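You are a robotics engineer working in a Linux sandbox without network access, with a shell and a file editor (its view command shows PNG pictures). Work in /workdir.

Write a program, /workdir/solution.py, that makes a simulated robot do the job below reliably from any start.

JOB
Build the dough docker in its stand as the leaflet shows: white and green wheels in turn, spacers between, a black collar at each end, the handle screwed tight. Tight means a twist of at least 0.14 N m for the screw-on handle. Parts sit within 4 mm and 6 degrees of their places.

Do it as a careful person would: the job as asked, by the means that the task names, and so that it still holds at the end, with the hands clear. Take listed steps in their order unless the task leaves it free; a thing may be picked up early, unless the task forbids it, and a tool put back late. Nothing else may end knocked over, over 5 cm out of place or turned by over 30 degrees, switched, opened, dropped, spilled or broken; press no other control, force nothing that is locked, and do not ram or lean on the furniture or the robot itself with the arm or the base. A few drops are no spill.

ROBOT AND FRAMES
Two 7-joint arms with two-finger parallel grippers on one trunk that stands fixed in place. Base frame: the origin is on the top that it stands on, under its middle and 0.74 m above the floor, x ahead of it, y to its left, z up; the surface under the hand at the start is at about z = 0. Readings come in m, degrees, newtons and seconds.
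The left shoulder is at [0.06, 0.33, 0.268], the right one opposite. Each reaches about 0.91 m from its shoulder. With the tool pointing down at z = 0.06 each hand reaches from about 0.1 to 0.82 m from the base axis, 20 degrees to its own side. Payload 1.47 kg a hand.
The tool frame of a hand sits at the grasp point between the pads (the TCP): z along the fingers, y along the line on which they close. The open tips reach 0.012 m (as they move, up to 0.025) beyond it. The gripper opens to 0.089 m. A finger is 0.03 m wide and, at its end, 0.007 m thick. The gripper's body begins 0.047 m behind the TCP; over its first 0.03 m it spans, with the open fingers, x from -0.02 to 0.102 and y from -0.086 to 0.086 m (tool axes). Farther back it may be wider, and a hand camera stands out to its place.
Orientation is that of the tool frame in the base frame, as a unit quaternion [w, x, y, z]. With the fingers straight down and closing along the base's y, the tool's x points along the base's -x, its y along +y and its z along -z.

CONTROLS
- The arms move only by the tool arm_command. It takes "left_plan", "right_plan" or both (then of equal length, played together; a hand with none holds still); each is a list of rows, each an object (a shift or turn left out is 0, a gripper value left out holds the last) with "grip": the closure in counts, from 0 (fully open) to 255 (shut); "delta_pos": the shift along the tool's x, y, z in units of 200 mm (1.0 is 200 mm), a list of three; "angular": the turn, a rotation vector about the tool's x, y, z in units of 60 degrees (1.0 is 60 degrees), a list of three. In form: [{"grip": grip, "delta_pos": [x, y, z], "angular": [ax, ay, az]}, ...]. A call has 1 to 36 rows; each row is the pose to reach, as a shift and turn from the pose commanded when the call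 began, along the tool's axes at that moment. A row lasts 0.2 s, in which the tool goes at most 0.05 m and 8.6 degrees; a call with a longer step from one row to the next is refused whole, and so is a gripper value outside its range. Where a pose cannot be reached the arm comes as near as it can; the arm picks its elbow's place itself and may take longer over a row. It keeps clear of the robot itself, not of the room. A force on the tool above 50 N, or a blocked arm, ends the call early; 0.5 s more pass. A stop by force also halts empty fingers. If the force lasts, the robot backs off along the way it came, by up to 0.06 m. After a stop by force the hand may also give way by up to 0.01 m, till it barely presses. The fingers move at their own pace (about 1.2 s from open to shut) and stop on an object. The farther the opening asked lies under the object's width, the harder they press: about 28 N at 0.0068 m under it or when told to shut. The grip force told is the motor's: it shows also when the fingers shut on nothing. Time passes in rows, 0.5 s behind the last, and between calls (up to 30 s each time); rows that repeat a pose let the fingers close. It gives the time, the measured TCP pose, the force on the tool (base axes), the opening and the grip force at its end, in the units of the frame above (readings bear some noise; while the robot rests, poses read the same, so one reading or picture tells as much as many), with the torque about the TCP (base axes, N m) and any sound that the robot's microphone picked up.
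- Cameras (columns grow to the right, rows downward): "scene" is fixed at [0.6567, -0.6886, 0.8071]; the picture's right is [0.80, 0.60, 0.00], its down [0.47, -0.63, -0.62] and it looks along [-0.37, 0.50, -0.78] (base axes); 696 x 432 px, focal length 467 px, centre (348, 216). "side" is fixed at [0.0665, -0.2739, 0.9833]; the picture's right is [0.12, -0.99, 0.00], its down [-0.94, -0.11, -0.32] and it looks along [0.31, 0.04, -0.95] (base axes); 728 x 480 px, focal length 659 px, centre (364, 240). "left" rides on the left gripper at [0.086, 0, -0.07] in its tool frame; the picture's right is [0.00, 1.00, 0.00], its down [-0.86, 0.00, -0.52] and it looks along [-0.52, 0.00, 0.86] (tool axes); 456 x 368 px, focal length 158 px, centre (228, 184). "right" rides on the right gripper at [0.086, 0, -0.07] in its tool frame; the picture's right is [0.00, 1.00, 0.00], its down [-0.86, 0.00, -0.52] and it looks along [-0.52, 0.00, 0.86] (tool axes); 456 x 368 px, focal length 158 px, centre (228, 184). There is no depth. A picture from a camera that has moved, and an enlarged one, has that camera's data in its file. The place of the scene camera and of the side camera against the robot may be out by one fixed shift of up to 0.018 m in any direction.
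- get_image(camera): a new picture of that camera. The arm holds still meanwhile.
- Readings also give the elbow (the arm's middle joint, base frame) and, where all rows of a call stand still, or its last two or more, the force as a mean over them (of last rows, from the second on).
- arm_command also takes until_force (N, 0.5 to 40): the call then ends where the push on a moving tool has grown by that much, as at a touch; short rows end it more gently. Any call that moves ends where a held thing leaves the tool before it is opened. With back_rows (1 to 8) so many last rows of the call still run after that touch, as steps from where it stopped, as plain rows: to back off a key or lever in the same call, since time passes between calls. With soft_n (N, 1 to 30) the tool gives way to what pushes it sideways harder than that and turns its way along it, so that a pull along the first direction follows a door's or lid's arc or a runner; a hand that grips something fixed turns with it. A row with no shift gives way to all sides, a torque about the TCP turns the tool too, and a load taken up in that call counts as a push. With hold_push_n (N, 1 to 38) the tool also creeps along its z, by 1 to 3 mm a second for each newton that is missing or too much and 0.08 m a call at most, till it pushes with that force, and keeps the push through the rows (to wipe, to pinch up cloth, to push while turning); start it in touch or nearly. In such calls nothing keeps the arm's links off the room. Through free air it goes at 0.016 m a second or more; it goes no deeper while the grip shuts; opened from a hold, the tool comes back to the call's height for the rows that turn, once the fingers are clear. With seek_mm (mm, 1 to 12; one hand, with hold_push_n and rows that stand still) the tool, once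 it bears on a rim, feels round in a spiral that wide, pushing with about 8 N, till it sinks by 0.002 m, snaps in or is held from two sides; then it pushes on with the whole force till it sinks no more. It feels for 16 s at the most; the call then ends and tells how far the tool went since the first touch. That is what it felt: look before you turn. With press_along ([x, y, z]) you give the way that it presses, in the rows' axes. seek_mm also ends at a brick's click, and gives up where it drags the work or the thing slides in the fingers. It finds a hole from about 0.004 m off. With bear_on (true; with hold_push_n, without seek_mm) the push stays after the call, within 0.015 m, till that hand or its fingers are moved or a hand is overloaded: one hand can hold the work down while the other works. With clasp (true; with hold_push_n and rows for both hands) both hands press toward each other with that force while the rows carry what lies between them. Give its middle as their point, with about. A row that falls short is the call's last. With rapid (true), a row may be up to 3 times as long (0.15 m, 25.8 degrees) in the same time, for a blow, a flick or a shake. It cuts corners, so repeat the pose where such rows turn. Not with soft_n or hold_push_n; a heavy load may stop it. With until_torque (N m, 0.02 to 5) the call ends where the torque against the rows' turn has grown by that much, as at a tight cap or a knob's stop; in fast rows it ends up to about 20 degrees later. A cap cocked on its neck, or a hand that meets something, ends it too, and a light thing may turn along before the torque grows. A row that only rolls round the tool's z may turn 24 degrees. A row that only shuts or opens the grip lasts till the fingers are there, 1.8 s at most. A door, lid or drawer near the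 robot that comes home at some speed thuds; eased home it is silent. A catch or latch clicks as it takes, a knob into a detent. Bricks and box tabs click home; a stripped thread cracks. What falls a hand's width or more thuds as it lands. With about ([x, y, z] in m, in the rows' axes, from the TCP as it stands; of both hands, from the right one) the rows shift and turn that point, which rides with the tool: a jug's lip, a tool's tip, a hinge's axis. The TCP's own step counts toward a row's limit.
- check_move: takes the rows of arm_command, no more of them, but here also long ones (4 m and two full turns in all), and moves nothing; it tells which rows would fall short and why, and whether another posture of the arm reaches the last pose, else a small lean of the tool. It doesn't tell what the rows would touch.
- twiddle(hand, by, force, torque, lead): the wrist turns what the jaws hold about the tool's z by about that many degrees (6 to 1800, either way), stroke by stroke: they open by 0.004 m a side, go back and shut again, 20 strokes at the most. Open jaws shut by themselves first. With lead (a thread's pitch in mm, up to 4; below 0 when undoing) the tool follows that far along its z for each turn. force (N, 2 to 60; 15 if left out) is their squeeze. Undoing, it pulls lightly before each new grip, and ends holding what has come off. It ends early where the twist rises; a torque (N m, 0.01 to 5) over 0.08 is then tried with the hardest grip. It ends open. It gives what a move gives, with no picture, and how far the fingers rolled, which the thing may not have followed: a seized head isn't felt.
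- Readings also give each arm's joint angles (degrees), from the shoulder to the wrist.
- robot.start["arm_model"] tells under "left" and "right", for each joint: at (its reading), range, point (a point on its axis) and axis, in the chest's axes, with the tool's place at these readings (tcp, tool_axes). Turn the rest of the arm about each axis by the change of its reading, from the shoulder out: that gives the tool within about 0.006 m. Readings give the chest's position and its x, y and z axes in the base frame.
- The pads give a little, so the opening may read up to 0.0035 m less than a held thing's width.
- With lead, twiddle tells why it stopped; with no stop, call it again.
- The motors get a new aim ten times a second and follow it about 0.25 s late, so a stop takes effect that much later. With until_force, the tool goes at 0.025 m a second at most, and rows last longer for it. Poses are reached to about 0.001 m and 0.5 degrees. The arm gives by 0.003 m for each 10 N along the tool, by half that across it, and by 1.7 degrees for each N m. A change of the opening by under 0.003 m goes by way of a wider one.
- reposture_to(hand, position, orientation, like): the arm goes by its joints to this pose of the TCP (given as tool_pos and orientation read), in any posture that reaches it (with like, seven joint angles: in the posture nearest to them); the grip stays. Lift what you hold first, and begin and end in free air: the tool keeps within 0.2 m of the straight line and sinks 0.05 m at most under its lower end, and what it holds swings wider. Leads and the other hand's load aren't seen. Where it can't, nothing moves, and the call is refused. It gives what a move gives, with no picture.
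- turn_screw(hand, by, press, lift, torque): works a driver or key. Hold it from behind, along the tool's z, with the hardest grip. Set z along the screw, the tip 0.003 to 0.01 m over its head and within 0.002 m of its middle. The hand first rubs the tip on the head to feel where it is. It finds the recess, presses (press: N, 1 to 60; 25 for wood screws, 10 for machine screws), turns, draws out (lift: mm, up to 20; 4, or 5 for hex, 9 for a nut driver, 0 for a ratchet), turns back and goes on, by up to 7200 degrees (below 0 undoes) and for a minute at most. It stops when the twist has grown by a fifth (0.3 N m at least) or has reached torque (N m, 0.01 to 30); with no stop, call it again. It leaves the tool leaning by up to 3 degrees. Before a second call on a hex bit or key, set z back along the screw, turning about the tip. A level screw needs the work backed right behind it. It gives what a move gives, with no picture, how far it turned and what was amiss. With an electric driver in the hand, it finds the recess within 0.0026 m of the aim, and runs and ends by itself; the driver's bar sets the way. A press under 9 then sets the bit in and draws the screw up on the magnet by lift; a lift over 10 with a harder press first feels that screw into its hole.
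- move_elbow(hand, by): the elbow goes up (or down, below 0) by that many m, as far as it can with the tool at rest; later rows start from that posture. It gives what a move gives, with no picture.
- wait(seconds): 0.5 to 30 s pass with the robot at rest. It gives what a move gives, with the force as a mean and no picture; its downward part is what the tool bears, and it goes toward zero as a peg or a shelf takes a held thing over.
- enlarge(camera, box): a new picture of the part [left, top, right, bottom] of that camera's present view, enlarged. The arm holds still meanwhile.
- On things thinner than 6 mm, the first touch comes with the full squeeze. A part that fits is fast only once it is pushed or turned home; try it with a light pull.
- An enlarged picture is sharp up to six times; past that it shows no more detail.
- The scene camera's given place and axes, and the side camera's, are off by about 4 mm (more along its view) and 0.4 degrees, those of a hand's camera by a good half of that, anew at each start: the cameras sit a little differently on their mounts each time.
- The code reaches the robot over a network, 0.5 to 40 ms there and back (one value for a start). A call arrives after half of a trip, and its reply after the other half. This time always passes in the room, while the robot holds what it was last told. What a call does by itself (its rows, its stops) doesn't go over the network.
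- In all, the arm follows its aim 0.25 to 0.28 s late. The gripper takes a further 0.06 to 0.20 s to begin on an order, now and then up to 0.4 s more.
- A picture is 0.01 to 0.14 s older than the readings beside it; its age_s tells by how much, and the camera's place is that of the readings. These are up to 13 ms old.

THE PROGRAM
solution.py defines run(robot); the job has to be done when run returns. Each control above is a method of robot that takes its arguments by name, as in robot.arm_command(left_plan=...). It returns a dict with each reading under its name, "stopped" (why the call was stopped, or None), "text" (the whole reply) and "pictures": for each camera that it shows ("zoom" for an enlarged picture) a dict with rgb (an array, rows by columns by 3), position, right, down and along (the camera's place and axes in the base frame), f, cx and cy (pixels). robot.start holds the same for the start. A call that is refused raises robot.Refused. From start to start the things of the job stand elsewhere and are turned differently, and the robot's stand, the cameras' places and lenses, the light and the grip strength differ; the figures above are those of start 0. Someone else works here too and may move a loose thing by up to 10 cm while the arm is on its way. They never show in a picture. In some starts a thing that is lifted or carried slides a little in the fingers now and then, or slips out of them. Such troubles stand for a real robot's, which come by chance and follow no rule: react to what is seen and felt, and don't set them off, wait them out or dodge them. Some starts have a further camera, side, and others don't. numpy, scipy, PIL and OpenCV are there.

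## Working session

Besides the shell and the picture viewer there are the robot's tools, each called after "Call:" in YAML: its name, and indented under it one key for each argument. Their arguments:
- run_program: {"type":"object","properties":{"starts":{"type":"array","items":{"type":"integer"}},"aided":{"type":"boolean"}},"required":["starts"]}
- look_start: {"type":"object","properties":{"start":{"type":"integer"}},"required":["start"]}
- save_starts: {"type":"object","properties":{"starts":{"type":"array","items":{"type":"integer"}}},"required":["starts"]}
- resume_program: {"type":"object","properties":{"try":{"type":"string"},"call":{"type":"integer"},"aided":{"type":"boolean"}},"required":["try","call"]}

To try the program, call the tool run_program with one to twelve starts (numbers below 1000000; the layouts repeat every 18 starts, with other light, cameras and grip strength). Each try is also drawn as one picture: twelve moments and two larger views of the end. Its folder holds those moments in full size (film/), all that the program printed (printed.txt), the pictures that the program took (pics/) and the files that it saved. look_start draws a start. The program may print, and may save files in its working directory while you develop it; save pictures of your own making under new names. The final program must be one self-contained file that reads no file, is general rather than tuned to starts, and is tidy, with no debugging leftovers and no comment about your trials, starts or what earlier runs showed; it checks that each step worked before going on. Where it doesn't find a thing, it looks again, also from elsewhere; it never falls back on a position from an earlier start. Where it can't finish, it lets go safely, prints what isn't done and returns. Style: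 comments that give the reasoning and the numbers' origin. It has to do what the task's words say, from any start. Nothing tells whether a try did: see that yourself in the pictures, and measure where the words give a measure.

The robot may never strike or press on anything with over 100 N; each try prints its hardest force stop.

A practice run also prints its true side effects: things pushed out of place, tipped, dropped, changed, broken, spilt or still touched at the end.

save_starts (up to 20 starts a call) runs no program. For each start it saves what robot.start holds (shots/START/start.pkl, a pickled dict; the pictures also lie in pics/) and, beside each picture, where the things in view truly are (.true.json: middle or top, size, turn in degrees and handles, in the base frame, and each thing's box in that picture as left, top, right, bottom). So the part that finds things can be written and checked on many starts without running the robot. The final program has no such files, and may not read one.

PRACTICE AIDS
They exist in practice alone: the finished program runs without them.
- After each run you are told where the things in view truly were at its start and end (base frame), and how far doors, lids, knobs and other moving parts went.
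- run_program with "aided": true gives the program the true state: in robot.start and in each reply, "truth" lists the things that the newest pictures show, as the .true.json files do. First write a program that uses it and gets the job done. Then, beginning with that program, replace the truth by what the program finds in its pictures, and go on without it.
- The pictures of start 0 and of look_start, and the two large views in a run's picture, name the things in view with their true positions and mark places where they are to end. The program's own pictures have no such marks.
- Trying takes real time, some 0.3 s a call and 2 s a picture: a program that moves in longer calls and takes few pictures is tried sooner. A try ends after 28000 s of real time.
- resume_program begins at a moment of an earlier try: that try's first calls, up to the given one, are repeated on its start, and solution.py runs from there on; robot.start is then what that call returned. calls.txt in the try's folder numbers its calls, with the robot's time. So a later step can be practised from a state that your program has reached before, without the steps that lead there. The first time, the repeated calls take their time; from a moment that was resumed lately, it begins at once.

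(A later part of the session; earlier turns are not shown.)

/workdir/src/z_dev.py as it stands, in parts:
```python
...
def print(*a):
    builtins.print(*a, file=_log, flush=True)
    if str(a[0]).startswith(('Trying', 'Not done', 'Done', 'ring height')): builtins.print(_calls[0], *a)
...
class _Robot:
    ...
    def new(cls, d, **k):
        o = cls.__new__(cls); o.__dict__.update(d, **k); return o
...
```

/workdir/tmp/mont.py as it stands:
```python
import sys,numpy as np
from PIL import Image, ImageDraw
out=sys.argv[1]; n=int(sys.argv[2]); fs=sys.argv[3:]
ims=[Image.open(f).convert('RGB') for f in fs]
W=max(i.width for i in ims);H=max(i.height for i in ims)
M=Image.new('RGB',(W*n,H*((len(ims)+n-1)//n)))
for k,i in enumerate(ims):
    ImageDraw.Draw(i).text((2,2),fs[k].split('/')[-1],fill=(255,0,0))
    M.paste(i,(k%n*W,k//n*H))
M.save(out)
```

Call:
run_program:
  starts: [101,102,103,104,105,106,107,108,109,110,111,112]

```text
start 101: the program crashed; ended at 423 s after 327 calls; force stops 0; side effects: none; picture: runs/017_start101/film.png
truly, at the start (base frame, m): end collar middle [0.135, -0.072, 0.025], turned -124.0 degrees; fine pin wheel middle [0.568, 0.27, 0.025], turned -132.0 degrees; spacer middle [0.168, -0.024, 0.025], turned -110.0 degrees; coarse pin wheel middle [0.351, -0.039, 0.025], turned -103.0 degrees; spacer middle [0.2, 0.024, 0.025], turned -96.0 degrees; fine pin wheel middle [0.502, 0.212, 0.025], turned -104.0 degrees; spacer middle [0.233, 0.072, 0.025], turned -82.0 degrees; coarse pin wheel middle [0.23, -0.062, 0.025], turned -75.0 degrees; spacer middle [0.465, 0.392, 0.025], turned -83.0 degrees; fine pin wheel middle [0.51, 0.335, 0.025], turned -76.0 degrees; spacer middle [0.421, 0.354, 0.025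], turned -69.0 degrees; coarse pin wheel middle [0.279, 0.01, 0.025], turned -47.0 degrees; spacer middle [0.378, 0.316, 0.025], turned -55.0 degrees; fine pin wheel middle [0.445, 0.278, 0.025], turned -48.0 degrees; end collar middle [0.508, 0.431, 0.025], turned -41.0 degrees; screw-on handle middle [0.302, -0.111, 0.058], turned -124.0 degrees
truly, at the end (base frame, m): end collar middle [0.34, 0.156, 0.218], turned -105.0 degrees; fine pin wheel middle [0.34, 0.155, 0.208], turned -138.0 degrees; spacer middle [0.339, 0.155, 0.179], turned -93.0 degrees; coarse pin wheel middle [0.339, 0.155, 0.151], turned -67.0 degrees; spacer middle [0.34, 0.155, 0.142], turned -85.0 degrees; fine pin wheel middle [0.339, 0.156, 0.132], turned -118.0 degrees; spacer middle [0.34, 0.156, 0.104], turned -63.0 degrees; coarse pin wheel middle [0.34, 0.155, 0.189], turned -27.0 degrees; spacer middle [0.34, 0.155, 0.198], turned -85.0 degrees; fine pin wheel middle [0.339, 0.155, 0.17], turned -96.0 degrees; spacer middle [0.34, 0.156, 0.161], turned -68.0 degrees; coarse pin wheel middle [0.34, 0.155, 0.114], turned -66.0 degrees; spacer middle [0.339, 0.156, 0.123], turned -37.0 degrees; fine pin wheel middle [0.339, 0.155, 0.095], turned -62.0 degrees; end collar middle [0.339, 0.156, 0.085], turned -75.0 degrees; screw-on handle middle [0.302, -0.111, 0.058], turned -124.0 degrees
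319 Trying again: the arm finds no way (it found no way there; nothing moved).
319 Trying again: the arm finds no way (it found no way there; nothing moved).
319 Trying again: the arm finds no way (it found no way there; nothing moved).
319 Trying again: the arm finds no way (it found no way there; nothing moved).
319 Trying again: the arm finds no way (it found no way there; nothing moved).
319 Trying again: the arm finds no way (it found no way there; nothing moved).
319 Trying again: the arm finds no way (it found no way there; nothing moved).
319 Trying again: the arm finds no way (it found no way there; nothing moved).
Traceback (most recent call last):
  File "solution.py", line 1064, in run
    _run(_Robot(robot))
    ~~~~^^^^^^^^^^^^^^^
  File "solution.py", line 1003, in run
    Job(robot).build()
    ~~~~~~~~~~~~~~~~^^
  File "solution.py", line 997, in build
    self.fit_part(kind)
    ~~~~~~~~~~~~~^^^^^^
  File "solution.py", line 984, in fit_part
    raise Trouble(f"the {kind} could not be fitted")
<run_path>.Trouble: the handle could not be fitted

start 102: the program crashed; ended at 414 s after 323 calls; force stops 0; side effects: docker collar1 is still touched; picture: runs/017_start102/film.png
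truly, at the start (base frame, m): end collar middle [0.446, -0.449, 0.025], turned -74.0 degrees; fine pin wheel middle [0.229, 0.019, 0.025], turned -35.0 degrees; spacer middle [0.431, -0.393, 0.025], turned -60.0 degrees; coarse pin wheel middle [0.561, -0.262, 0.025], turned -53.0 degrees; spacer middle [0.415, -0.337, 0.025], turned -46.0 degrees; fine pin wheel middle [0.294, -0.04, 0.025], turned -7.0 degrees; spacer middle [0.4, -0.281, 0.025], turned -32.0 degrees; coarse pin wheel middle [0.5, -0.369, 0.025], turned -25.0 degrees; spacer middle [0.119, -0.097, 0.025], turned 14.0 degrees; fine pin wheel middle [0.171, -0.046, 0.025], turned 21.0 degrees; spacer middle [0.161, -0.136, 0.025], turned 28.0 degrees; coarse pin wheel middle [0.477, -0.286, 0.025], turned 3.0 degrees; spacer middle [0.204, -0.175, 0.025], turned 42.0 degrees; fine pin wheel middle [0.235, -0.104, 0.025], turned 49.0 degrees; end collar middle [0.076, -0.058, 0.025], turned 56.0 degrees; screw-on handle middle [0.584, -0.346, 0.058], turned -74.0 degrees
truly, at the end (base frame, m): end collar middle [0.34, -0.226, 0.085], turned -103.0 degrees; fine pin wheel middle [0.339, -0.226, 0.208], turned -70.0 degrees; spacer middle [0.34, -0.226, 0.161], turned -59.0 degrees; coarse pin wheel middle [0.34, -0.226, 0.189], turned -13.0 degrees; spacer middle [0.34, -0.226, 0.123], turned -53.0 degrees; fine pin wheel middle [0.339, -0.226, 0.132], turned -3.0 degrees; spacer middle [0.339, -0.226, 0.104], turned 7.0 degrees; coarse pin wheel middle [0.34, -0.226, 0.151], turned 24.0 degrees; spacer middle [0.339, -0.226, 0.198], turned -2.0 degrees; fine pin wheel middle [0.34, -0.226, 0.17], turned 21.0 degrees; spacer middle [0.34, -0.226, 0.179], turned 8.0 degrees; coarse pin wheel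 middle [0.339, -0.226, 0.114], turned -13.0 degrees; spacer middle [0.339, -0.226, 0.142], turned 37.0 degrees; fine pin wheel middle [0.34, -0.226, 0.095], turned 64.0 degrees; end collar middle [0.075, -0.058, 0.302], turned 56.0 degrees; screw-on handle middle [0.583, -0.346, 0.058], turned -74.0 degrees
315 Trying again: the arm finds no way (it found no way there; nothing moved).
315 Trying again: the arm finds no way (it found no way there; nothing moved).
315 Trying again: the arm finds no way (it found no way there; nothing moved).
315 Trying again: the arm finds no way (it found no way there; nothing moved).
315 Trying again: the arm finds no way (it found no way there; nothing moved).
315 Trying again: the arm finds no way (it found no way there; nothing moved).
315 Trying again: the arm finds no way (it found no way there; nothing moved).
315 Trying again: the arm finds no way (it found no way there; nothing moved).
Traceback (most recent call last):
  File "solution.py", line 1064, in run
    _run(_Robot(robot))
    ~~~~^^^^^^^^^^^^^^^
  File "solution.py", line 1003, in run
    Job(robot).build()
    ~~~~~~~~~~~~~~~~^^
  File "solution.py", line 997, in build
    self.fit_part(kind)
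    ~~~~~~~~~~~~~^^^^^^
  File "solution.py", line 984, in fit_part
    raise Trouble(f"the {kind} could not be fitted")
<run_path>.Trouble: the collar could not be fitted

start 103: the program crashed; ended at 393 s after 310 calls; force stops 0; side effects: none; picture: runs/017_start103/film.png
truly, at the start (base frame, m): end collar middle [0.518, -0.478, 0.025], turned -25.0 degrees; fine pin wheel middle [0.246, -0.055, 0.025], turned -53.0 degrees; spacer middle [0.466, -0.454, 0.025], turned -11.0 degrees; coarse pin wheel middle [0.45, -0.27, 0.025], turned -4.0 degrees; spacer middle [0.413, -0.429, 0.025], turned 3.0 degrees; fine pin wheel middle [0.29, -0.13, 0.025], turned -25.0 degrees; spacer middle [0.36, -0.405, 0.025], turned 17.0 degrees; coarse pin wheel middle [0.493, -0.386, 0.025], turned 24.0 degrees; spacer middle [0.106, -0.131, 0.025], turned -4.0 degrees; fine pin wheel middle [0.171, -0.098, 0.025], turned 3.0 degrees; spacer middle [0.135, -0.181, 0.025], turned 10.0 degrees; coarse pin wheel middle [0.414, -0.349, 0.025], turned 52.0 degrees; spacer middle [0.164, -0.231, 0.025], turned 24.0 degrees; fine pin wheel middle [0.215, -0.173, 0.025], turned 31.0 degrees; end collar middle [0.077, -0.081, 0.025], turned 38.0 degrees; screw-on handle middle [0.529, -0.307, 0.058], turned -25.0 degrees
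truly, at the end (base frame, m): end collar middle [0.519, -0.478, 0.025], turned -25.0 degrees; fine pin wheel middle [0.339, -0.226, 0.17], turned -48.0 degrees; spacer middle [0.339, -0.226, 0.179], turned -27.0 degrees; coarse pin wheel middle [0.339, -0.226, 0.151], turned 96.0 degrees; spacer middle [0.339, -0.227, 0.123], turned 5.0 degrees; fine pin wheel middle [0.339, -0.227, 0.095], turned -71.0 degrees; spacer middle [0.339, -0.227, 0.104], turned 27.0 degrees; coarse pin wheel middle [0.339, -0.226, 0.189], turned 23.0 degrees; spacer middle [0.34, -0.226, 0.161], turned -4.0 degrees; fine pin wheel middle [0.171, -0.098, 0.025], turned 3.0 degrees; spacer middle [0.339, -0.226, 0.142], turned 20.0 degrees; coarse pin wheel middle [0.339, -0.227, 0.114], turned -12.0 degrees; spacer middle [0.164, -0.232, 0.025], turned 24.0 degrees; fine pin wheel middle [0.339, -0.226, 0.132], turned 43.0 degrees; end collar middle [0.34, -0.226, 0.085], turned -65.0 degrees; screw-on handle middle [0.529, -0.307, 0.058], turned -25.0 degrees
76 Trying again: the arm finds no way (it found no way there; nothing moved).
164 Trying again: the white did not go on the axle.
301 Trying again: the arm finds no way (it found no way there; nothing moved).
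301 Trying again: the arm finds no way (it found no way there; nothing moved).
301 Trying again: the arm finds no way (it found no way there; nothing moved).
301 Trying again: the arm finds no way (it found no way there; nothing moved).
301 Trying again: the arm finds no way (it found no way there; nothing moved).
301 Trying again: the arm finds no way (it found no way there; nothing moved).
301 Trying again: the arm finds no way (it found no way there; nothing moved).
301 Trying again: the arm finds no way (it found no way there; nothing moved).
Traceback (most recent call last):
  File "solution.py", line 1064, in run
    _run(_Robot(robot))
    ~~~~^^^^^^^^^^^^^^^
  File "solution.py", line 1003, in run
    Job(robot).build()
    ~~~~~~~~~~~~~~~~^^
  File "solution.py", line 997, in build
    self.fit_part(kind)
    ~~~~~~~~~~~~~^^^^^^
  File "solution.py", line 984, in fit_part
    raise Trouble(f"the {kind} could not be fitted")
<run_path>.Trouble: the spacer could not be fitted

start 104: the program crashed; ended at 428 s after 345 calls; force stops 0; side effects: none; picture: runs/017_start104/film.png
truly, at the start (base frame, m): end collar middle [0.13, -0.031, 0.025], turned -143.0 degrees; fine pin wheel middle [0.448, 0.307, 0.025], turned -128.0 degrees; spacer middle [0.176, 0.004, 0.025], turned -129.0 degrees; coarse pin wheel middle [0.345, -0.068, 0.025], turned -122.0 degrees; spacer middle [0.222, 0.039, 0.025], turned -115.0 degrees; fine pin wheel middle [0.386, 0.246, 0.025], turned -100.0 degrees; spacer middle [0.269, 0.074, 0.025], turned -101.0 degrees; coarse pin wheel middle [0.223, -0.052, 0.025], turned -94.0 degrees; spacer middle [0.338, 0.423, 0.025], turned -79.0 degrees; fine pin wheel middle [0.387, 0.369, 0.025], turned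 -72.0 degrees; spacer middle [0.297, 0.382, 0.025], turned -65.0 degrees; coarse pin wheel middle [0.293, 0.001, 0.025], turned -66.0 degrees; spacer middle [0.256, 0.342, 0.025], turned -51.0 degrees; fine pin wheel middle [0.325, 0.307, 0.025], turned -44.0 degrees; end collar middle [0.379, 0.464, 0.025], turned -37.0 degrees; screw-on handle middle [0.276, -0.121, 0.058], turned -143.0 degrees
truly, at the end (base frame, m): end collar middle [0.339, 0.156, 0.085], turned -95.0 degrees; fine pin wheel middle [0.339, 0.155, 0.17], turned -138.0 degrees; spacer middle [0.34, 0.156, 0.161], turned -120.0 degrees; coarse pin wheel middle [0.34, 0.156, 0.151], turned -66.0 degrees; spacer middle [0.339, 0.155, 0.123], turned -64.0 degrees; fine pin wheel middle [0.339, 0.156, 0.095], turned -149.0 degrees; spacer middle [0.339, 0.155, 0.104], turned -158.0 degrees; coarse pin wheel middle [0.339, 0.155, 0.189], turned -30.0 degrees; spacer middle [0.34, 0.156, 0.198], turned -75.0 degrees; fine pin wheel middle [0.339, 0.156, 0.208], turned -97.0 degrees; spacer middle [0.339, 0.156, 0.179], turned -65.0 degrees; coarse pin wheel middle [0.339, 0.155, 0.114], turned -67.0 degrees; spacer middle [0.339, 0.156, 0.142], turned 40.0 degrees; fine pin wheel middle [0.339, 0.156, 0.132], turned -80.0 degrees; end collar middle [0.339, 0.155, 0.218], turned -43.0 degrees; screw-on handle middle [0.276, -0.119, 0.058], turned -143.0 degrees
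337 Trying again: the arm finds no way (it found no way there; nothing moved).
337 Trying again: the arm finds no way (it found no way there; nothing moved).
337 Trying again: the arm finds no way (it found no way there; nothing moved).
337 Trying again: the arm finds no way (it found no way there; nothing moved).
337 Trying again: the arm finds no way (it found no way there; nothing moved).
337 Trying again: the arm finds no way (it found no way there; nothing moved).
337 Trying again: the arm finds no way (it found no way there; nothing moved).
337 Trying again: the arm finds no way (it found no way there; nothing moved).
Traceback (most recent call last):
  File "solution.py", line 1064, in run
    _run(_Robot(robot))
    ~~~~^^^^^^^^^^^^^^^
  File "solution.py", line 1003, in run
    Job(robot).build()
    ~~~~~~~~~~~~~~~~^^
  File "solution.py", line 997, in build
    self.fit_part(kind)
    ~~~~~~~~~~~~~^^^^^^
  File "solution.py", line 984, in fit_part
    raise Trouble(f"the {kind} could not be fitted")
<run_path>.Trouble: the handle could not be fitted

start 105: the program crashed; ended at 319 s after 254 calls; force stops 0; side effects: none; picture: runs/017_start105/film.png
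truly, at the start (base frame, m): end collar middle [0.416, -0.497, 0.025], turned -71.0 degrees; fine pin wheel middle [0.196, -0.065, 0.025], turned -26.0 degrees; spacer middle [0.397, -0.442, 0.025], turned -57.0 degrees; coarse pin wheel middle [0.519, -0.305, 0.025], turned -50.0 degrees; spacer middle [0.378, -0.387, 0.025], turned -43.0 degrees; fine pin wheel middle [0.269, -0.113, 0.025], turned 2.0 degrees; spacer middle [0.36, -0.333, 0.025], turned -29.0 degrees; coarse pin wheel middle [0.465, -0.415, 0.025], turned -22.0 degrees; spacer middle [0.105, -0.196, 0.025], turned 23.0 degrees; fine pin wheel middle [0.148, -0.137, 0.025], turned 30.0 degrees; spacer middle [0.153, -0.228, 0.025], turned 37.0 degrees; coarse pin wheel middle [0.437, -0.333, 0.025], turned 6.0 degrees; spacer middle [0.201, -0.26, 0.025], turned 51.0 degrees; fine pin wheel middle [0.221, -0.185, 0.025], turned 58.0 degrees; end collar middle [0.056, -0.164, 0.025], turned 65.0 degrees; screw-on handle middle [0.547, -0.387, 0.058], turned -71.0 degrees
truly, at the end (base frame, m): end collar middle [0.339, -0.227, 0.085], turned -87.0 degrees; fine pin wheel middle [0.196, -0.065, 0.025], turned -26.0 degrees; spacer middle [0.339, -0.227, 0.161], turned 9.0 degrees; coarse pin wheel middle [0.339, -0.226, 0.151], turned -85.0 degrees; spacer middle [0.339, -0.227, 0.142], turned -72.0 degrees; fine pin wheel middle [0.339, -0.226, 0.132], turned 28.0 degrees; spacer middle [0.339, -0.227, 0.104], turned -75.0 degrees; coarse pin wheel middle [0.465, -0.415, 0.025], turned -22.0 degrees; spacer middle [0.105, -0.196, 0.025], turned 23.0 degrees; fine pin wheel middle [0.339, -0.226, 0.17], turned -13.0 degrees; spacer middle [0.153, -0.228, 0.025], turned 37.0 degrees; coarse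 pin wheel middle [0.339, -0.227, 0.114], turned -16.0 degrees; spacer middle [0.339, -0.227, 0.123], turned 104.0 degrees; fine pin wheel middle [0.34, -0.226, 0.095], turned 66.0 degrees; end collar middle [0.056, -0.164, 0.025], turned 65.0 degrees; screw-on handle middle [0.547, -0.387, 0.058], turned -71.0 degrees
198 Trying again: the spacer is out of reach.
236 Trying again: the white did not go on the axle.
246 Trying again: the arm finds no way (it found no way there; nothing moved).
246 Trying again: the arm finds no way (it found no way there; nothing moved).
246 Trying again: the arm finds no way (it found no way there; nothing moved).
246 Trying again: the arm finds no way (it found no way there; nothing moved).
246 Trying again: the arm finds no way (it found no way there; nothing moved).
246 Trying again: the arm finds no way (it found no way there; nothing moved).
246 Trying again: the arm finds no way (it found no way there; nothing moved).
246 Trying again: the arm finds no way (it found no way there; nothing moved).
Traceback (most recent call last):
  File "solution.py", line 1064, in run
    _run(_Robot(robot))
    ~~~~^^^^^^^^^^^^^^^
  File "solution.py", line 1003, in run
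    Job(robot).build()
    ~~~~~~~~~~~~~~~~^^
  File "solution.py", line 997, in build
    self.fit_part(kind)
    ~~~~~~~~~~~~~^^^^^^
  File "solution.py", line 984, in fit_part
    raise Trouble(f"the {kind} could not be fitted")
<run_path>.Trouble: the spacer could not be fitted

start 106: the program ran to its end; ended at 580 s after 436 calls; force stops 0; side effects: none; picture: runs/017_start106/film.png
truly, at the start (base frame, m): end collar middle [0.441, -0.549, 0.025], turned -27.0 degrees; fine pin wheel middle [0.235, -0.02, 0.025], turned -37.0 degrees; spacer middle [0.389, -0.523, 0.025], turned -13.0 degrees; coarse pin wheel middle [0.38, -0.339, 0.025], turned -6.0 degrees; spacer middle [0.338, -0.497, 0.025], turned 1.0 degrees; fine pin wheel middle [0.297, -0.081, 0.025], turned -9.0 degrees; spacer middle [0.286, -0.471, 0.025], turned 15.0 degrees; coarse pin wheel middle [0.419, -0.456, 0.025], turned 22.0 degrees; spacer middle [0.121, -0.132, 0.025], turned 12.0 degrees; fine pin wheel middle [0.174, -0.083, 0.025], turned 19.0 degrees; spacer middle [0.162, -0.173, 0.025], turned 26.0 degrees; coarse pin wheel middle [0.341, -0.417, 0.025], turned 50.0 degrees; spacer middle [0.204, -0.213, 0.025], turned 40.0 degrees; fine pin wheel middle [0.237, -0.143, 0.025], turned 47.0 degrees; end collar middle [0.079, -0.092, 0.025], turned 54.0 degrees; screw-on handle middle [0.458, -0.378, 0.058], turned -27.0 degrees
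truly, at the end (base frame, m): end collar middle [0.34, -0.226, 0.218], turned -42.0 degrees; fine pin wheel middle [0.34, -0.226, 0.208], turned -28.0 degrees; spacer middle [0.34, -0.226, 0.198], turned -14.0 degrees; coarse pin wheel middle [0.34, -0.227, 0.114], turned -15.0 degrees; spacer middle [0.34, -0.226, 0.179], turned -3.0 degrees; fine pin wheel middle [0.34, -0.226, 0.17], turned -46.0 degrees; spacer middle [0.34, -0.226, 0.161], turned 24.0 degrees; coarse pin wheel middle [0.34, -0.226, 0.189], turned 22.0 degrees; spacer middle [0.34, -0.227, 0.142], turned -61.0 degrees; fine pin wheel middle [0.339, -0.226, 0.132], turned -7.0 degrees; spacer middle [0.34, -0.226, 0.123], turned 167.0 degrees; coarse pin wheel middle [0.339, -0.226, 0.151], turned 95.0 degrees; spacer middle [0.34, -0.226, 0.104], turned -172.0 degrees; fine pin wheel middle [0.339, -0.227, 0.095], turned 62.0 degrees; end collar middle [0.339, -0.226, 0.085], turned 5.0 degrees; screw-on handle middle [0.339, -0.226, 0.264], turned 17.0 degrees

start 107: the program ran to its end; ended at 575 s after 413 calls; force stops 0; side effects: none; picture: runs/017_start107/film.png
truly, at the start (base frame, m): end collar middle [0.174, -0.02, 0.025], turned -81.0 degrees; fine pin wheel middle [0.369, 0.495, 0.025], turned -89.0 degrees; spacer middle [0.165, 0.037, 0.025], turned -67.0 degrees; coarse pin wheel middle [0.309, 0.152, 0.025], turned -60.0 degrees; spacer middle [0.156, 0.094, 0.025], turned -53.0 degrees; fine pin wheel middle [0.36, 0.409, 0.025], turned -61.0 degrees; spacer middle [0.147, 0.152, 0.025], turned -39.0 degrees; coarse pin wheel middle [0.237, 0.052, 0.025], turned -32.0 degrees; spacer middle [0.21, 0.516, 0.025], turned -40.0 degrees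; fine pin wheel middle [0.282, 0.504, 0.025], turned -33.0 degrees; spacer middle [0.204, 0.458, 0.025], turned -26.0 degrees; coarse pin wheel middle [0.223, 0.138, 0.025], turned -4.0 degrees; spacer middle [0.198, 0.401, 0.025], turned -12.0 degrees; fine pin wheel middle [0.273, 0.418, 0.025], turned -5.0 degrees; end collar middle [0.216, 0.574, 0.025], turned 2.0 degrees; screw-on handle middle [0.323, 0.066, 0.058], turned -81.0 degrees
truly, at the end (base frame, m): end collar middle [0.33, 0.25, 0.085], turned -87.0 degrees; fine pin wheel middle [0.33, 0.25, 0.132], turned -107.0 degrees; spacer middle [0.33, 0.25, 0.179], turned -73.0 degrees; coarse pin wheel middle [0.33, 0.25, 0.114], turned 158.0 degrees; spacer middle [0.33, 0.25, 0.142], turned -16.0 degrees; fine pin wheel middle [0.33, 0.25, 0.095], turned -105.0 degrees; spacer middle [0.33, 0.25, 0.123], turned 165.0 degrees; coarse pin wheel middle [0.33, 0.25, 0.189], turned -22.0 degrees; spacer middle [0.33, 0.25, 0.198], turned -52.0 degrees; fine pin wheel middle [0.33, 0.25, 0.17], turned -3.0 degrees; spacer middle [0.33, 0.25, 0.161], turned -10.0 degrees; coarse pin wheel middle [0.33, 0.25, 0.151], turned 44.0 degrees; spacer middle [0.33, 0.25, 0.104], turned -10.0 degrees; fine pin wheel middle [0.33, 0.25, 0.208], turned -51.0 degrees; end collar middle [0.33, 0.25, 0.218], turned -15.0 degrees; screw-on handle middle [0.33, 0.25, 0.264], turned -110.0 degrees
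290 Trying again: the white is no longer where it was.

start 108: the program ran to its end; ended at 566 s after 424 calls; force stops 0; side effects: none; picture: runs/017_start108/film.png
truly, at the start (base frame, m): end collar middle [0.545, -0.443, 0.025], turned -28.0 degrees; fine pin wheel middle [0.283, -0.027, 0.025], turned -52.0 degrees; spacer middle [0.494, -0.416, 0.025], turned -14.0 degrees; coarse pin wheel middle [0.488, -0.232, 0.025], turned -7.0 degrees; spacer middle [0.442, -0.389, 0.025], turned 0.0 degrees; fine pin wheel middle [0.328, -0.102, 0.025], turned -24.0 degrees; spacer middle [0.391, -0.362, 0.025], turned 14.0 degrees; coarse pin wheel middle [0.524, -0.349, 0.025], turned 21.0 degrees; spacer middle [0.144, -0.105, 0.025], turned -3.0 degrees; fine pin wheel middle [0.208, -0.071, 0.025], turned 4.0 degrees; spacer middle [0.173, -0.155, 0.025], turned 11.0 degrees; coarse pin wheel middle [0.447, -0.309, 0.025], turned 49.0 degrees; spacer middle [0.203, -0.205, 0.025], turned 25.0 degrees; fine pin wheel middle [0.253, -0.146, 0.025], turned 32.0 degrees; end collar middle [0.114, -0.055, 0.025], turned 39.0 degrees; screw-on handle middle [0.565, -0.272, 0.058], turned -28.0 degrees
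truly, at the end (base frame, m): end collar middle [0.339, -0.226, 0.218], turned -34.0 degrees; fine pin wheel middle [0.339, -0.226, 0.208], turned -52.0 degrees; spacer middle [0.339, -0.226, 0.198], turned -9.0 degrees; coarse pin wheel middle [0.34, -0.227, 0.151], turned -87.0 degrees; spacer middle [0.34, -0.226, 0.161], turned -4.0 degrees; fine pin wheel middle [0.34, -0.226, 0.132], turned -7.0 degrees; spacer middle [0.34, -0.226, 0.123], turned 4.0 degrees; coarse pin wheel middle [0.339, -0.226, 0.189], turned 22.0 degrees; spacer middle [0.34, -0.226, 0.179], turned -14.0 degrees; fine pin wheel middle [0.339, -0.226, 0.17], turned 18.0 degrees; spacer middle [0.34, -0.226, 0.142], turned -94.0 degrees; coarse pin wheel middle [0.34, -0.227, 0.114], turned -15.0 degrees; spacer middle [0.339, -0.226, 0.104], turned -174.0 degrees; fine pin wheel middle [0.339, -0.226, 0.095], turned 59.0 degrees; end collar middle [0.339, -0.227, 0.085], turned 49.0 degrees; screw-on handle middle [0.339, -0.226, 0.264], turned 17.0 degrees

start 109: the program ran to its end; ended at 592 s after 437 calls; force stops 0; side effects: none; picture: runs/017_start109/film.png
truly, at the start (base frame, m): end collar middle [0.575, -0.439, 0.025], turned -18.0 degrees; fine pin wheel middle [0.279, -0.02, 0.025], turned -50.0 degrees; spacer middle [0.52, -0.421, 0.025], turned -4.0 degrees; coarse pin wheel middle [0.482, -0.241, 0.025], turned 3.0 degrees; spacer middle [0.465, -0.404, 0.025], turned 10.0 degrees; fine pin wheel middle [0.326, -0.093, 0.025], turned -22.0 degrees; spacer middle [0.409, -0.386, 0.025], turned 24.0 degrees; coarse pin wheel middle [0.538, -0.35, 0.025], turned 31.0 degrees; spacer middle [0.142, -0.104, 0.025], turned -1.0 degrees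; fine pin wheel middle [0.206, -0.068, 0.025], turned 6.0 degrees; spacer middle [0.174, -0.153, 0.025], turned 13.0 degrees; coarse pin wheel middle [0.455, -0.324, 0.025], turned 59.0 degrees; spacer middle [0.206, -0.201, 0.025], turned 27.0 degrees; fine pin wheel middle [0.253, -0.141, 0.025], turned 34.0 degrees; end collar middle [0.111, -0.055, 0.025], turned 41.0 degrees; screw-on handle middle [0.564, -0.268, 0.058], turned -18.0 degrees
truly, at the end (base frame, m): end collar middle [0.339, -0.226, 0.218], turned -11.0 degrees; fine pin wheel middle [0.339, -0.226, 0.208], turned -98.0 degrees; spacer middle [0.34, -0.226, 0.179], turned -11.0 degrees; coarse pin wheel middle [0.34, -0.226, 0.114], turned 92.0 degrees; spacer middle [0.34, -0.226, 0.142], turned 46.0 degrees; fine pin wheel middle [0.339, -0.226, 0.132], turned -28.0 degrees; spacer middle [0.34, -0.227, 0.104], turned 88.0 degrees; coarse pin wheel middle [0.339, -0.227, 0.189], turned 21.0 degrees; spacer middle [0.339, -0.227, 0.161], turned -15.0 degrees; fine pin wheel middle [0.339, -0.226, 0.17], turned -13.0 degrees; spacer middle [0.339, -0.226, 0.123], turned -2.0 degrees; coarse pin wheel middle [0.339, -0.227, 0.151], turned 96.0 degrees; spacer middle [0.339, -0.226, 0.198], turned 167.0 degrees; fine pin wheel middle [0.34, -0.226, 0.095], turned 69.0 degrees; end collar middle [0.339, -0.226, 0.085], turned 61.0 degrees; screw-on handle middle [0.34, -0.226, 0.264], turned 18.0 degrees
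78 Trying again: the spacer is not in the hand.

start 110: the program ran to its end; ended at 560 s after 431 calls; force stops 0; side effects: none; picture: runs/017_start110/film.png
truly, at the start (base frame, m): end collar middle [0.108, 0.016, 0.025], turned -135.0 degrees; fine pin wheel middle [0.605, 0.247, 0.025], turned -114.0 degrees; spacer middle [0.15, 0.057, 0.025], turned -121.0 degrees; coarse pin wheel middle [0.327, 0.008, 0.025], turned -114.0 degrees; spacer middle [0.191, 0.098, 0.025], turned -107.0 degrees; fine pin wheel middle [0.559, 0.173, 0.025], turned -86.0 degrees; spacer middle [0.232, 0.139, 0.025], turned -93.0 degrees; coarse pin wheel middle [0.204, 0.008, 0.025], turned -86.0 degrees; spacer middle [0.47, 0.334, 0.025], turned -65.0 degrees; fine pin wheel middle [0.53, 0.293, 0.025], turned -58.0 degrees; spacer middle [0.44, 0.284, 0.025], turned -51.0 degrees; coarse pin wheel middle [0.266, 0.07, 0.025], turned -58.0 degrees; spacer middle [0.41, 0.235, 0.025], turned -37.0 degrees; fine pin wheel middle [0.485, 0.218, 0.025], turned -30.0 degrees; end collar middle [0.5, 0.384, 0.025], turned -23.0 degrees; screw-on handle middle [0.265, -0.054, 0.058], turned -135.0 degrees
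truly, at the end (base frame, m): end collar middle [0.34, 0.156, 0.218], turned -153.0 degrees; fine pin wheel middle [0.34, 0.156, 0.208], turned -115.0 degrees; spacer middle [0.339, 0.155, 0.179], turned -114.0 degrees; coarse pin wheel middle [0.34, 0.156, 0.189], turned -144.0 degrees; spacer middle [0.339, 0.155, 0.142], turned -102.0 degrees; fine pin wheel middle [0.34, 0.156, 0.132], turned -110.0 degrees; spacer middle [0.339, 0.155, 0.123], turned -85.0 degrees; coarse pin wheel middle [0.339, 0.156, 0.151], turned -33.0 degrees; spacer middle [0.34, 0.156, 0.198], turned -66.0 degrees; fine pin wheel middle [0.34, 0.156, 0.17], turned -65.0 degrees; spacer middle [0.339, 0.155, 0.161], turned -48.0 degrees; coarse pin wheel middle [0.339, 0.156, 0.114], turned -81.0 degrees; spacer middle [0.339, 0.156, 0.104], turned -60.0 degrees; fine pin wheel middle [0.34, 0.156, 0.095], turned -84.0 degrees; end collar middle [0.34, 0.156, 0.085], turned -55.0 degrees; screw-on handle middle [0.339, 0.156, 0.264], turned -125.0 degrees

start 111: the program ran to its end; ended at 554 s after 408 calls; force stops 0; side effects: none; picture: runs/017_start111/film.png
truly, at the start (base frame, m): end collar middle [0.087, 0.047, 0.025], turned -132.0 degrees; fine pin wheel middle [0.563, 0.241, 0.025], turned -152.0 degrees; spacer middle [0.126, 0.09, 0.025], turned -118.0 degrees; coarse pin wheel middle [0.306, 0.049, 0.025], turned -111.0 degrees; spacer middle [0.166, 0.133, 0.025], turned -104.0 degrees; fine pin wheel middle [0.482, 0.209, 0.025], turned -124.0 degrees; spacer middle [0.205, 0.175, 0.025], turned -90.0 degrees; coarse pin wheel middle [0.183, 0.044, 0.025], turned -83.0 degrees; spacer middle [0.508, 0.391, 0.025], turned -103.0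 degrees; fine pin wheel middle [0.531, 0.322, 0.025], turned -96.0 degrees; spacer middle [0.454, 0.37, 0.025], turned -89.0 degrees; coarse pin wheel middle [0.242, 0.108, 0.025], turned -55.0 degrees; spacer middle [0.4, 0.349, 0.025], turned -75.0 degrees; fine pin wheel middle [0.45, 0.29, 0.025], turned -68.0 degrees; end collar middle [0.562, 0.412, 0.025], turned -61.0 degrees; screw-on handle middle [0.247, -0.015, 0.058], turned -132.0 degrees
truly, at the end (base frame, m): end collar middle [0.339, 0.155, 0.085], turned 149.0 degrees; fine pin wheel middle [0.339, 0.156, 0.17], turned -160.0 degrees; spacer middle [0.339, 0.156, 0.161], turned -122.0 degrees; coarse pin wheel middle [0.339, 0.155, 0.151], turned -177.0 degrees; spacer middle [0.339, 0.156, 0.123], turned -143.0 degrees; fine pin wheel middle [0.339, 0.156, 0.095], turned -145.0 degrees; spacer middle [0.339, 0.156, 0.104], turned -77.0 degrees; coarse pin wheel middle [0.339, 0.155, 0.189], turned -31.0 degrees; spacer middle [0.339, 0.155, 0.198], turned -102.0 degrees; fine pin wheel middle [0.339, 0.156, 0.208], turned -116.0 degrees; spacer middle [0.339, 0.156, 0.179], turned -93.0 degrees; coarse pin wheel middle [0.339, 0.155, 0.114], turned -66.0 degrees; spacer middle [0.34, 0.156, 0.142], turned -77.0 degrees; fine pin wheel middle [0.339, 0.156, 0.132], turned -75.0 degrees; end collar middle [0.339, 0.156, 0.218], turned -61.0 degrees; screw-on handle middle [0.339, 0.156, 0.264], turned -125.0 degrees

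start 112: the program crashed; ended at 21 s after 18 calls; force stops 0; side effects: none; picture: runs/017_start112/film.png
truly, at the start (base frame, m): end collar middle [0.178, -0.365, 0.025], turned -83.0 degrees; fine pin wheel middle [0.377, 0.171, 0.025], turned -100.0 degrees; spacer middle [0.171, -0.307, 0.025], turned -69.0 degrees; coarse pin wheel middle [0.32, -0.198, 0.025], turned -62.0 degrees; spacer middle [0.165, -0.25, 0.025], turned -55.0 degrees; fine pin wheel middle [0.351, 0.088, 0.025], turned -72.0 degrees; spacer middle [0.158, -0.192, 0.025], turned -41.0 degrees; coarse pin wheel middle [0.243, -0.295, 0.025], turned -34.0 degrees; spacer middle [0.225, 0.222, 0.025], turned -51.0 degrees; fine pin wheel middle [0.294, 0.197, 0.025], turned -44.0 degrees; spacer middle [0.208, 0.167, 0.025], turned -37.0 degrees; coarse pin wheel middle [0.233, -0.208, 0.025], turned -6.0 degrees; spacer middle [0.19, 0.112, 0.025], turned -23.0 degrees; fine pin wheel middle [0.268, 0.114, 0.025], turned -16.0 degrees; end collar middle [0.242, 0.278, 0.025], turned -9.0 degrees; screw-on handle middle [0.33, -0.285, 0.058], turned -83.0 degrees
truly, at the end (base frame, m): end collar middle [0.178, -0.365, 0.025], turned -83.0 degrees; fine pin wheel middle [0.377, 0.171, 0.025], turned -100.0 degrees; spacer middle [0.171, -0.307, 0.025], turned -69.0 degrees; coarse pin wheel middle [0.32, -0.198, 0.025], turned -62.0 degrees; spacer middle [0.165, -0.25, 0.025], turned -55.0 degrees; fine pin wheel middle [0.351, 0.088, 0.025], turned -72.0 degrees; spacer middle [0.158, -0.192, 0.025], turned -41.0 degrees; coarse pin wheel middle [0.243, -0.295, 0.025], turned -34.0 degrees; spacer middle [0.225, 0.222, 0.025], turned -51.0 degrees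; fine pin wheel middle [0.294, 0.197, 0.025], turned -44.0 degrees; spacer middle [0.208, 0.167, 0.025], turned -37.0 degrees; coarse pin wheel middle [0.233, -0.208, 0.025], turned -6.0 degrees; spacer middle [0.19, 0.112, 0.025], turned -23.0 degrees; fine pin wheel middle [0.268, 0.114, 0.025], turned -16.0 degrees; end collar middle [0.242, 0.278, 0.025], turned -9.0 degrees; screw-on handle middle [0.33, -0.285, 0.058], turned -83.0 degrees
Traceback (most recent call last):
  File "solution.py", line 202, in fly
    self.note(self.robot.reposture_to(hand=self.name, position=list(map(float, point)),
              ~~~~~~~~~~~~~~~~~~~~~~~^^^^^^^^^^^^^^^^^^^^^^^^^^^^^^^^^^^^^^^^^^^^^^^^^^
  File "solution.py", line 1024, in call
    try: r = getattr(s.r, n)(**k)
             ~~~~~~~~~~~~~~~^^^^^
Refused: it found no way there; nothing moved

During handling of the above exception, another exception occurred:

Traceback (most recent call last):
  File "solution.py", line 1064, in run
    _run(_Robot(robot))
    ~~~~^^^^^^^^^^^^^^^
  File "solution.py", line 1003, in run
    Job(robot).build()
    ~~~~~~~~~~~~~~~~^^
  File "solution.py", line 995, in build
    self.survey()
    ~~~~~~~~~~~^^
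  File "solution.py", line 1051, in g
    try: r = f(self, *a, **k)
             ~^^^^^^^^^^^^^^^
  File "solution.py", line 773, in survey
    self.hover(arm, board, HOVER_Z, np.arange(0, 360, 30))
    ~~~~~~~~~~^^^^^^^^^^^^^^^^^^^^^^^^^^^^^^^^^^^^^^^^^^^^
  File "solution.py", line 713, in hover
    arm.fly(*max(ranked, key=lambda r: r[0] - 3 * np.linalg.norm(r[1][:2] - xy))[1:])
    ~~~~~~~^^^^^^^^^^^^^^^^^^^^^^^^^^^^^^^^^^^^^^^^^^^^^^^^^^^^^^^^^^^^^^^^^^^^^^^^^^
  File "solution.py", line 205, in fly
    raise Trouble(f"the arm finds no way ({refusal})")
<run_path>.Trouble: the arm finds no way (it found no way there; nothing moved)
```

```bash
cd /workdir; for s in 101 102 103 104 105 112; do echo "== $s"; f=runs/017_start$s/log.txt; n=$(grep -n REFUSED $f | head -1 | cut -d: -f1); grep -B14 -m1 REFUSED $f | grep -vE "fit|stock|enlarge|>>" | tail -4 | cut -c1-190; head -$n $f | grep reposture | tail -1 | cut -c1-190; done; echo; grep -B8 "^301 \|^300 " runs/017_start103/log.txt | tail -3 | cut -c1-160; grep -A5 "^301 " runs/017_start103/log.txt | cut -c1-160
```

```text
== 101
   ring top 0.22333681820105236 expected 0.22400000000000006
319 arm_comma l 422.7 [0.34, 0.1534, 0.3202] F [0.4, 0.0, -0.4] T -0.01 w 0.0477  
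   plan left [ 0.303 -0.113  0.075] roll 211 lean 0
REFUSED reposture_to it found no way there; nothing moved
REFUSED reposture_to it found no way there; nothing moved
== 102
313 arm_comma r 410.5 [0.0848, -0.0632, 0.0443] F [0.4, 0.5, 1.5] T 0.03 w 0.0297  
314 arm_comma r 411.5 [0.0845, -0.0637, 0.0685] F [-0.2, -0.6, -0.9] T 0.0 w 0.0297  
315 arm_comma r 413.4 [0.0839, -0.0636, 0.3209] F [0.5, 0.2, 0.2] T -0.01 w 0.0297  
REFUSED reposture_to it found no way there; nothing moved
REFUSED reposture_to it found no way there; nothing moved
== 103
74 arm_comma l 96.3 [0.3061, -0.2341, 0.2769] F [1.4, 0.0, 0.0] T 0.0 w 0.0889  
76 arm_comma l 97.4 [0.3047, -0.2358, 0.3208] F [-0.3, -0.1, 0.4] T 0.0 w 0.0889  
   tip [ 0.3387 -0.2267  0.239 ] shift [ 0.4644  1.4063 -1.0938]
REFUSED reposture_to it found no way there; nothing moved
REFUSED reposture_to it found no way there; nothing moved
== 104
   ring top 0.22302815647557658 expected 0.22400000000000006
337 arm_comma l 426.9 [0.3391, 0.1552, 0.3189] F [0.2, 0.5, 0.1] T 0.02 w 0.047  
   plan left [ 0.278 -0.12   0.075] roll 214 lean 0
REFUSED reposture_to it found no way there; nothing moved
REFUSED reposture_to it found no way there; nothing moved
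== 105
245 arm_comma r 315.9 [0.3424, -0.2237, 0.3201] F [-0.7, -0.6, -0.3] T 0.0 w 0.0723  
   plan left [ 0.107  -0.195   0.0419] roll 205 lean 0
246 reposture r 317.8 [0.2399, -0.4165, 0.5201] F [-0.8, -0.5, 0.3] T -0.03 w 0.0723 [-25.3, -37.5, -0.2, 98.3, 0.0, 119.3, 0.3] 
REFUSED reposture_to it found no way there; nothing moved
REFUSED reposture_to it found no way there; nothing moved
== 112
15 arm_comma r 17.9 [0.2509, -0.0715, 0.3198] F [-0.1, -0.5, -0.6] T 0.0 w 0.0887  
   tip [ 0.2307 -0.0494  0.239 ] shift [ 2.5817  1.7232 -1.5822]
16 reposture r 20.1 [0.2494, -0.2703, 0.3195] F [0.0, 1.0, -0.2] T 0.03 w 0.0887 [17.1, -56.8, 0.0, 144.1, 0.3, 92.6, -12.7] 
REFUSED reposture_to it found no way there; nothing moved
REFUSED reposture_to it found no way there; nothing moved

   plan left [ 0.163  -0.232   0.0419] roll 185 lean 0
>> park right
301 reposture r 391.5 [0.2274, -0.4393, 0.5202] F [-0.1, 0.0, -0.6] T 0.01 w 0.0728 [-31.6, -37.8, -0.8, 98.5, -0.3, 119.1, 0.6] 
301 reposture r 391.5 [0.2274, -0.4393, 0.5202] F [-0.1, 0.0, -0.6] T 0.01 w 0.0728 [-31.6, -37.8, -0.8, 98.5, -0.3, 119.1, 0.6] 
REFUSED reposture_to it found no way there; nothing moved
!! TROUBLE pick the arm finds no way (it found no way there; nothing moved)
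Trying again: the arm finds no way (it found no way there; nothing moved).
>> back_off
>> pick spacer
```

```bash
cd /workdir; for x in "103 did.not.go" "105 did.not.go" "105 out.of.reach" "107 no.longer" "109 not.in.the"; do set -- $x; echo "== $x"; grep -B13 -m1 "TROUBLE.*$2" runs/017_start$1/log.txt | cut -c1-170; done
```

```text
== 103 did.not.go
156 arm_comma r 198.8 [0.2187, -0.1733, 0.0424] F [-0.9, -0.2, -0.1] T -0.01 w 0.0722  
157 arm_comma r 200.6 [0.2187, -0.1734, 0.0426] F [0.4, 0.2, -0.3] T 0.01 w 0.0546  
158 arm_comma r 201.6 [0.2181, -0.1739, 0.067] F [-0.2, -0.1, -0.1] T 0.01 w 0.0546  
159 arm_comma r 203.7 [0.2172, -0.1721, 0.3208] F [0.4, -0.2, -0.7] T 0.0 w 0.0546  
>> thread right white
>> carry_to_axle right white
160 reposture r 205.0 [0.3424, -0.2264, 0.3201] F [0.4, -0.2, -0.3] T 0.01 w 0.0546 [20.9, -25.9, 0.5, 125.1, -1.4, 91.1, -9.2] 
161 enlarge right pic#35
   fit [ 0.3363 -0.2298  0.3092] d [-2.7 -3.2  0. ] spin 0.0 tilt 4.0 score 0.47 0.4s
   fit [ 0.3366 -0.2297  0.3092] d [0.3 0.2 0. ] spin 11.4 tilt 2.0 score 0.44 0.5s
162 arm_comma r 206.9 [0.3455, -0.2227, 0.2666] F [0.4, 0.3, 0.0] T 0.04 w 0.0546  
163 arm_comma r 207.6 [0.3447, -0.2233, 0.2652] F [-0.1, -0.1, -0.4] T -0.01 w 0.0546  
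164 arm_comma r 209.0 [0.345, -0.2233, 0.2556] F [0.3, 0.0, 0.1] T -0.01 w 0.0546  ["stopped in row 1 (right hand): the force on the tool changed by as much as was asked;
!! TROUBLE thread the white did not go on the axle
== 105 did.not.go
228 arm_comma r 296.3 [0.1498, -0.1359, 0.0414] F [-1.3, -0.5, 0.0] T 0.02 w 0.0543  
229 arm_comma r 297.2 [0.1494, -0.1357, 0.0661] F [0.5, 0.1, -0.8] T 0.02 w 0.0543  
230 arm_comma r 299.1 [0.1506, -0.1367, 0.3191] F [0.0, 0.7, -0.9] T -0.04 w 0.0543  
>> thread right white
>> carry_to_axle right white
231 reposture r 300.9 [0.3424, -0.226, 0.3195] F [0.1, 0.3, -0.2] T 0.03 w 0.0543 [20.9, -26.4, 0.4, 125.6, -1.4, 90.4, -9.2] 
232 enlarge right pic#52
   fit [ 0.3392 -0.2288  0.3071] d [-1.4 -2.1 -1.6] spin 0.0 tilt 0.4 score 0.45 0.5s
   fit [ 0.3392 -0.2288  0.3071] d [0.1 0.  0. ] spin -11.4 tilt 0.0 score 0.43 0.8s
233 arm_comma r 303.0 [0.3428, -0.223, 0.2682] F [0.6, -0.2, -0.4] T -0.02 w 0.0543  
234 arm_comma r 303.7 [0.3427, -0.2242, 0.267] F [0.1, -0.6, 0.2] T -0.01 w 0.0543  
235 arm_comma r 304.4 [0.3437, -0.2233, 0.2668] F [0.4, 0.6, -0.4] T 0.01 w 0.0543  
236 arm_comma r 305.7 [0.3444, -0.2226, 0.2598] F [0.3, 0.7, 1.0] T 0.01 w 0.0543  ["stopped in row 1 (right hand): the force on the tool changed by as much as was asked;
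!! TROUBLE thread the white did not go on the axle
== 105 out.of.reach
193 enlarge left pic#44
   fit [ 0.3425 -0.2261  0.239 ] d [2.4 0.3 0. ] spin 0.0 tilt 0.0 score 0.61 0.1s
194 arm_comma l 252.4 [0.3072, -0.2365, 0.3187] F [0.3, 1.1, -0.4] T 0.01 w 0.0888  
   tip [ 0.3404 -0.226   0.239 ] shift [ 0.4346 -1.0382 -5.0796]
195 reposture l 254.3 [0.1565, -0.2265, 0.3198] F [0.2, -0.5, 0.0] T 0.01 w 0.0888 [78.5, 17.8, 2.1, 79.2, -0.7, 83.1, 65.6] 
196 arm_comma l 256.5 [0.1561, -0.2267, 0.3197] F [1.0, 0.3, -0.5] T 0.0 w 0.0396  
>> take_stock left [ 0.156 -0.226  0.029] 0.13
197 enlarge left pic#45
   stock c0.99 s1.00 s1.00 w1.00 h0.87 g0.96 s1.00 w0.94
   fit [ 0.1548 -0.2271  0.029 ] d [-0.2  0.9  0. ] spin 0.0 tilt 0.0 score 0.70 0.0s
>> plan spacer
   plan left [ 0.1548 -0.2271  0.0419] roll 245 lean 0
198 check_move left hand would fall short: row 1, 2, 3, 4 (row 1: the arm would meet the other arm; short by 0.069 m and 0.0 degrees; no clear posture reaches the last po
!! TROUBLE pick the spacer is out of reach
== 107 no.longer
>> top_ring left spacer
286 enlarge left pic#59
   fit [0.3306 0.2495 0.204 ] d [1.3 0.  0. ] spin 0.0 tilt 0.0 score 0.59 0.1s
   ring top 0.2030022944782069 expected 0.20400000000000004
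287 arm_comma l 389.8 [0.3322, 0.2488, 0.3212] F [-0.5, -0.3, 0.3] T -0.02 w 0.0401  
>> pick white
>> plan white
   plan left [0.2766 0.4183 0.0403] roll 143 lean 10
288 reposture l 391.5 [0.2765, 0.4185, 0.3203] F [-0.3, -0.8, -0.4] T -0.02 w 0.0401 [-15.5, -41.2, -0.8, 135.5, -5.5, 94.2, -31.0] 
289 arm_comma l 392.8 [0.2766, 0.4184, 0.3202] F [0.2, 0.1, 0.2] T -0.01 w 0.073  
>> take_stock left [0.274 0.419 0.03 ] 0.13
290 enlarge left pic#60
   stock c0.99 h0.95 c0.57
!! TROUBLE pick the white is no longer where it was
== 109 not.in.the
>> plan spacer
   plan right [ 0.2065 -0.1949  0.0445] roll 47 lean -20
71 check_move every row is in reach
72 arm_comma r 93.8 [0.2062, -0.1944, 0.1341] F [-0.4, -0.5, -1.0] T 0.03 w 0.039  
73 arm_comma r 96.5 [0.2078, -0.1933, 0.0791] F [0.4, -1.1, -0.7] T 0.0 w 0.039  
74 enlarge right pic#19
   fit [ 0.2062 -0.2016  0.0324] d [-0.4  0.6  3.4] spin 0.0 tilt 0.0 score 0.65 0.1s
   fit [ 0.2062 -0.2016  0.0325] d [-0.1 -0.3 11.5] spin 0.0 tilt 0.0 score 0.65 0.1s
   fit [ 0.2063 -0.2015  0.0321] d [ 0.4 -1.6 23.1] spin 0.0 tilt 0.0 score 0.65 0.1s
75 arm_comma r 97.6 [0.2052, -0.1924, 0.0879] F [1.1, -0.3, -0.3] T 0.02 w 0.039  
76 arm_comma r 98.3 [0.2065, -0.1927, 0.0891] F [0.0, -0.6, 0.6] T 0.0 w 0.039  
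77 arm_comma r 100.3 [0.2073, -0.192, 0.0529] F [-0.9, 0.2, -0.4] T 0.03 w 0.039  
78 arm_comma r 102.1 [0.2074, -0.1915, 0.0533] F [-0.8, 0.9, 1.7] T 0.01 w 0.0001  
!! TROUBLE pick the spacer is not in the hand
```

```bash
cd /workdir; cat > tmp/pic.py <<'EOF'
import sys,glob
def pic(run,n):
    fs=sorted(f for f in glob.glob(f'/workdir/runs/{run}/pics/*.png') if not f.split('/')[-1].startswith('000'))
    return fs[n-1]
if __name__=='__main__': print(*[pic(a.split(':')[0],int(a.split(':')[1])) for a in sys.argv[1:]])
EOF
python3 tmp/mont.py tmp/a.png 3 $(python3 tmp/pic.py 017_start107:60 017_start103:35 017_start103:36 017_start105:52 017_start105:53 017_start109:19); grep -A9 "^164 Try\|Trying again: the white" runs/017_start103/log.txt runs/017_start105/log.txt | grep fit | cut -c1-150
python3 - <<'EOF'
from PIL import Image
import glob
ims=[Image.open(glob.glob(f'/workdir/shots/{k}/pics/*scene.png')[0]).convert('RGB').resize((380,236)) for k in range(18)]
M=Image.new('RGB',(380*5,236*4))
for k,i in enumerate(ims): M.paste(i,(k%5*380,k//5*236))
M.save('/workdir/tmp/b.png')
EOF
```

```text
runs/017_start103/log.txt-   fit [ 0.3396 -0.226   0.3121] d [0.6 0.4 2.9] spin 0.0 tilt 2.0 score 0.46 0.7s
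runs/017_start103/log.txt-   fit [ 0.3403 -0.2256  0.3124] d [0.7 0.4 0.3] spin -11.0 tilt 0.0 score 0.43 1.2s
runs/017_start105/log.txt-   fit [ 0.3415 -0.2251  0.3089] d [1.6 1.  1.1] spin 0.0 tilt 2.0 score 0.46 0.6s
runs/017_start105/log.txt-   fit [ 0.3399 -0.2258  0.3078] d [-1.6 -0.8 -1.1] spin 11.2 tilt 0.8 score 0.42 0.9s
```

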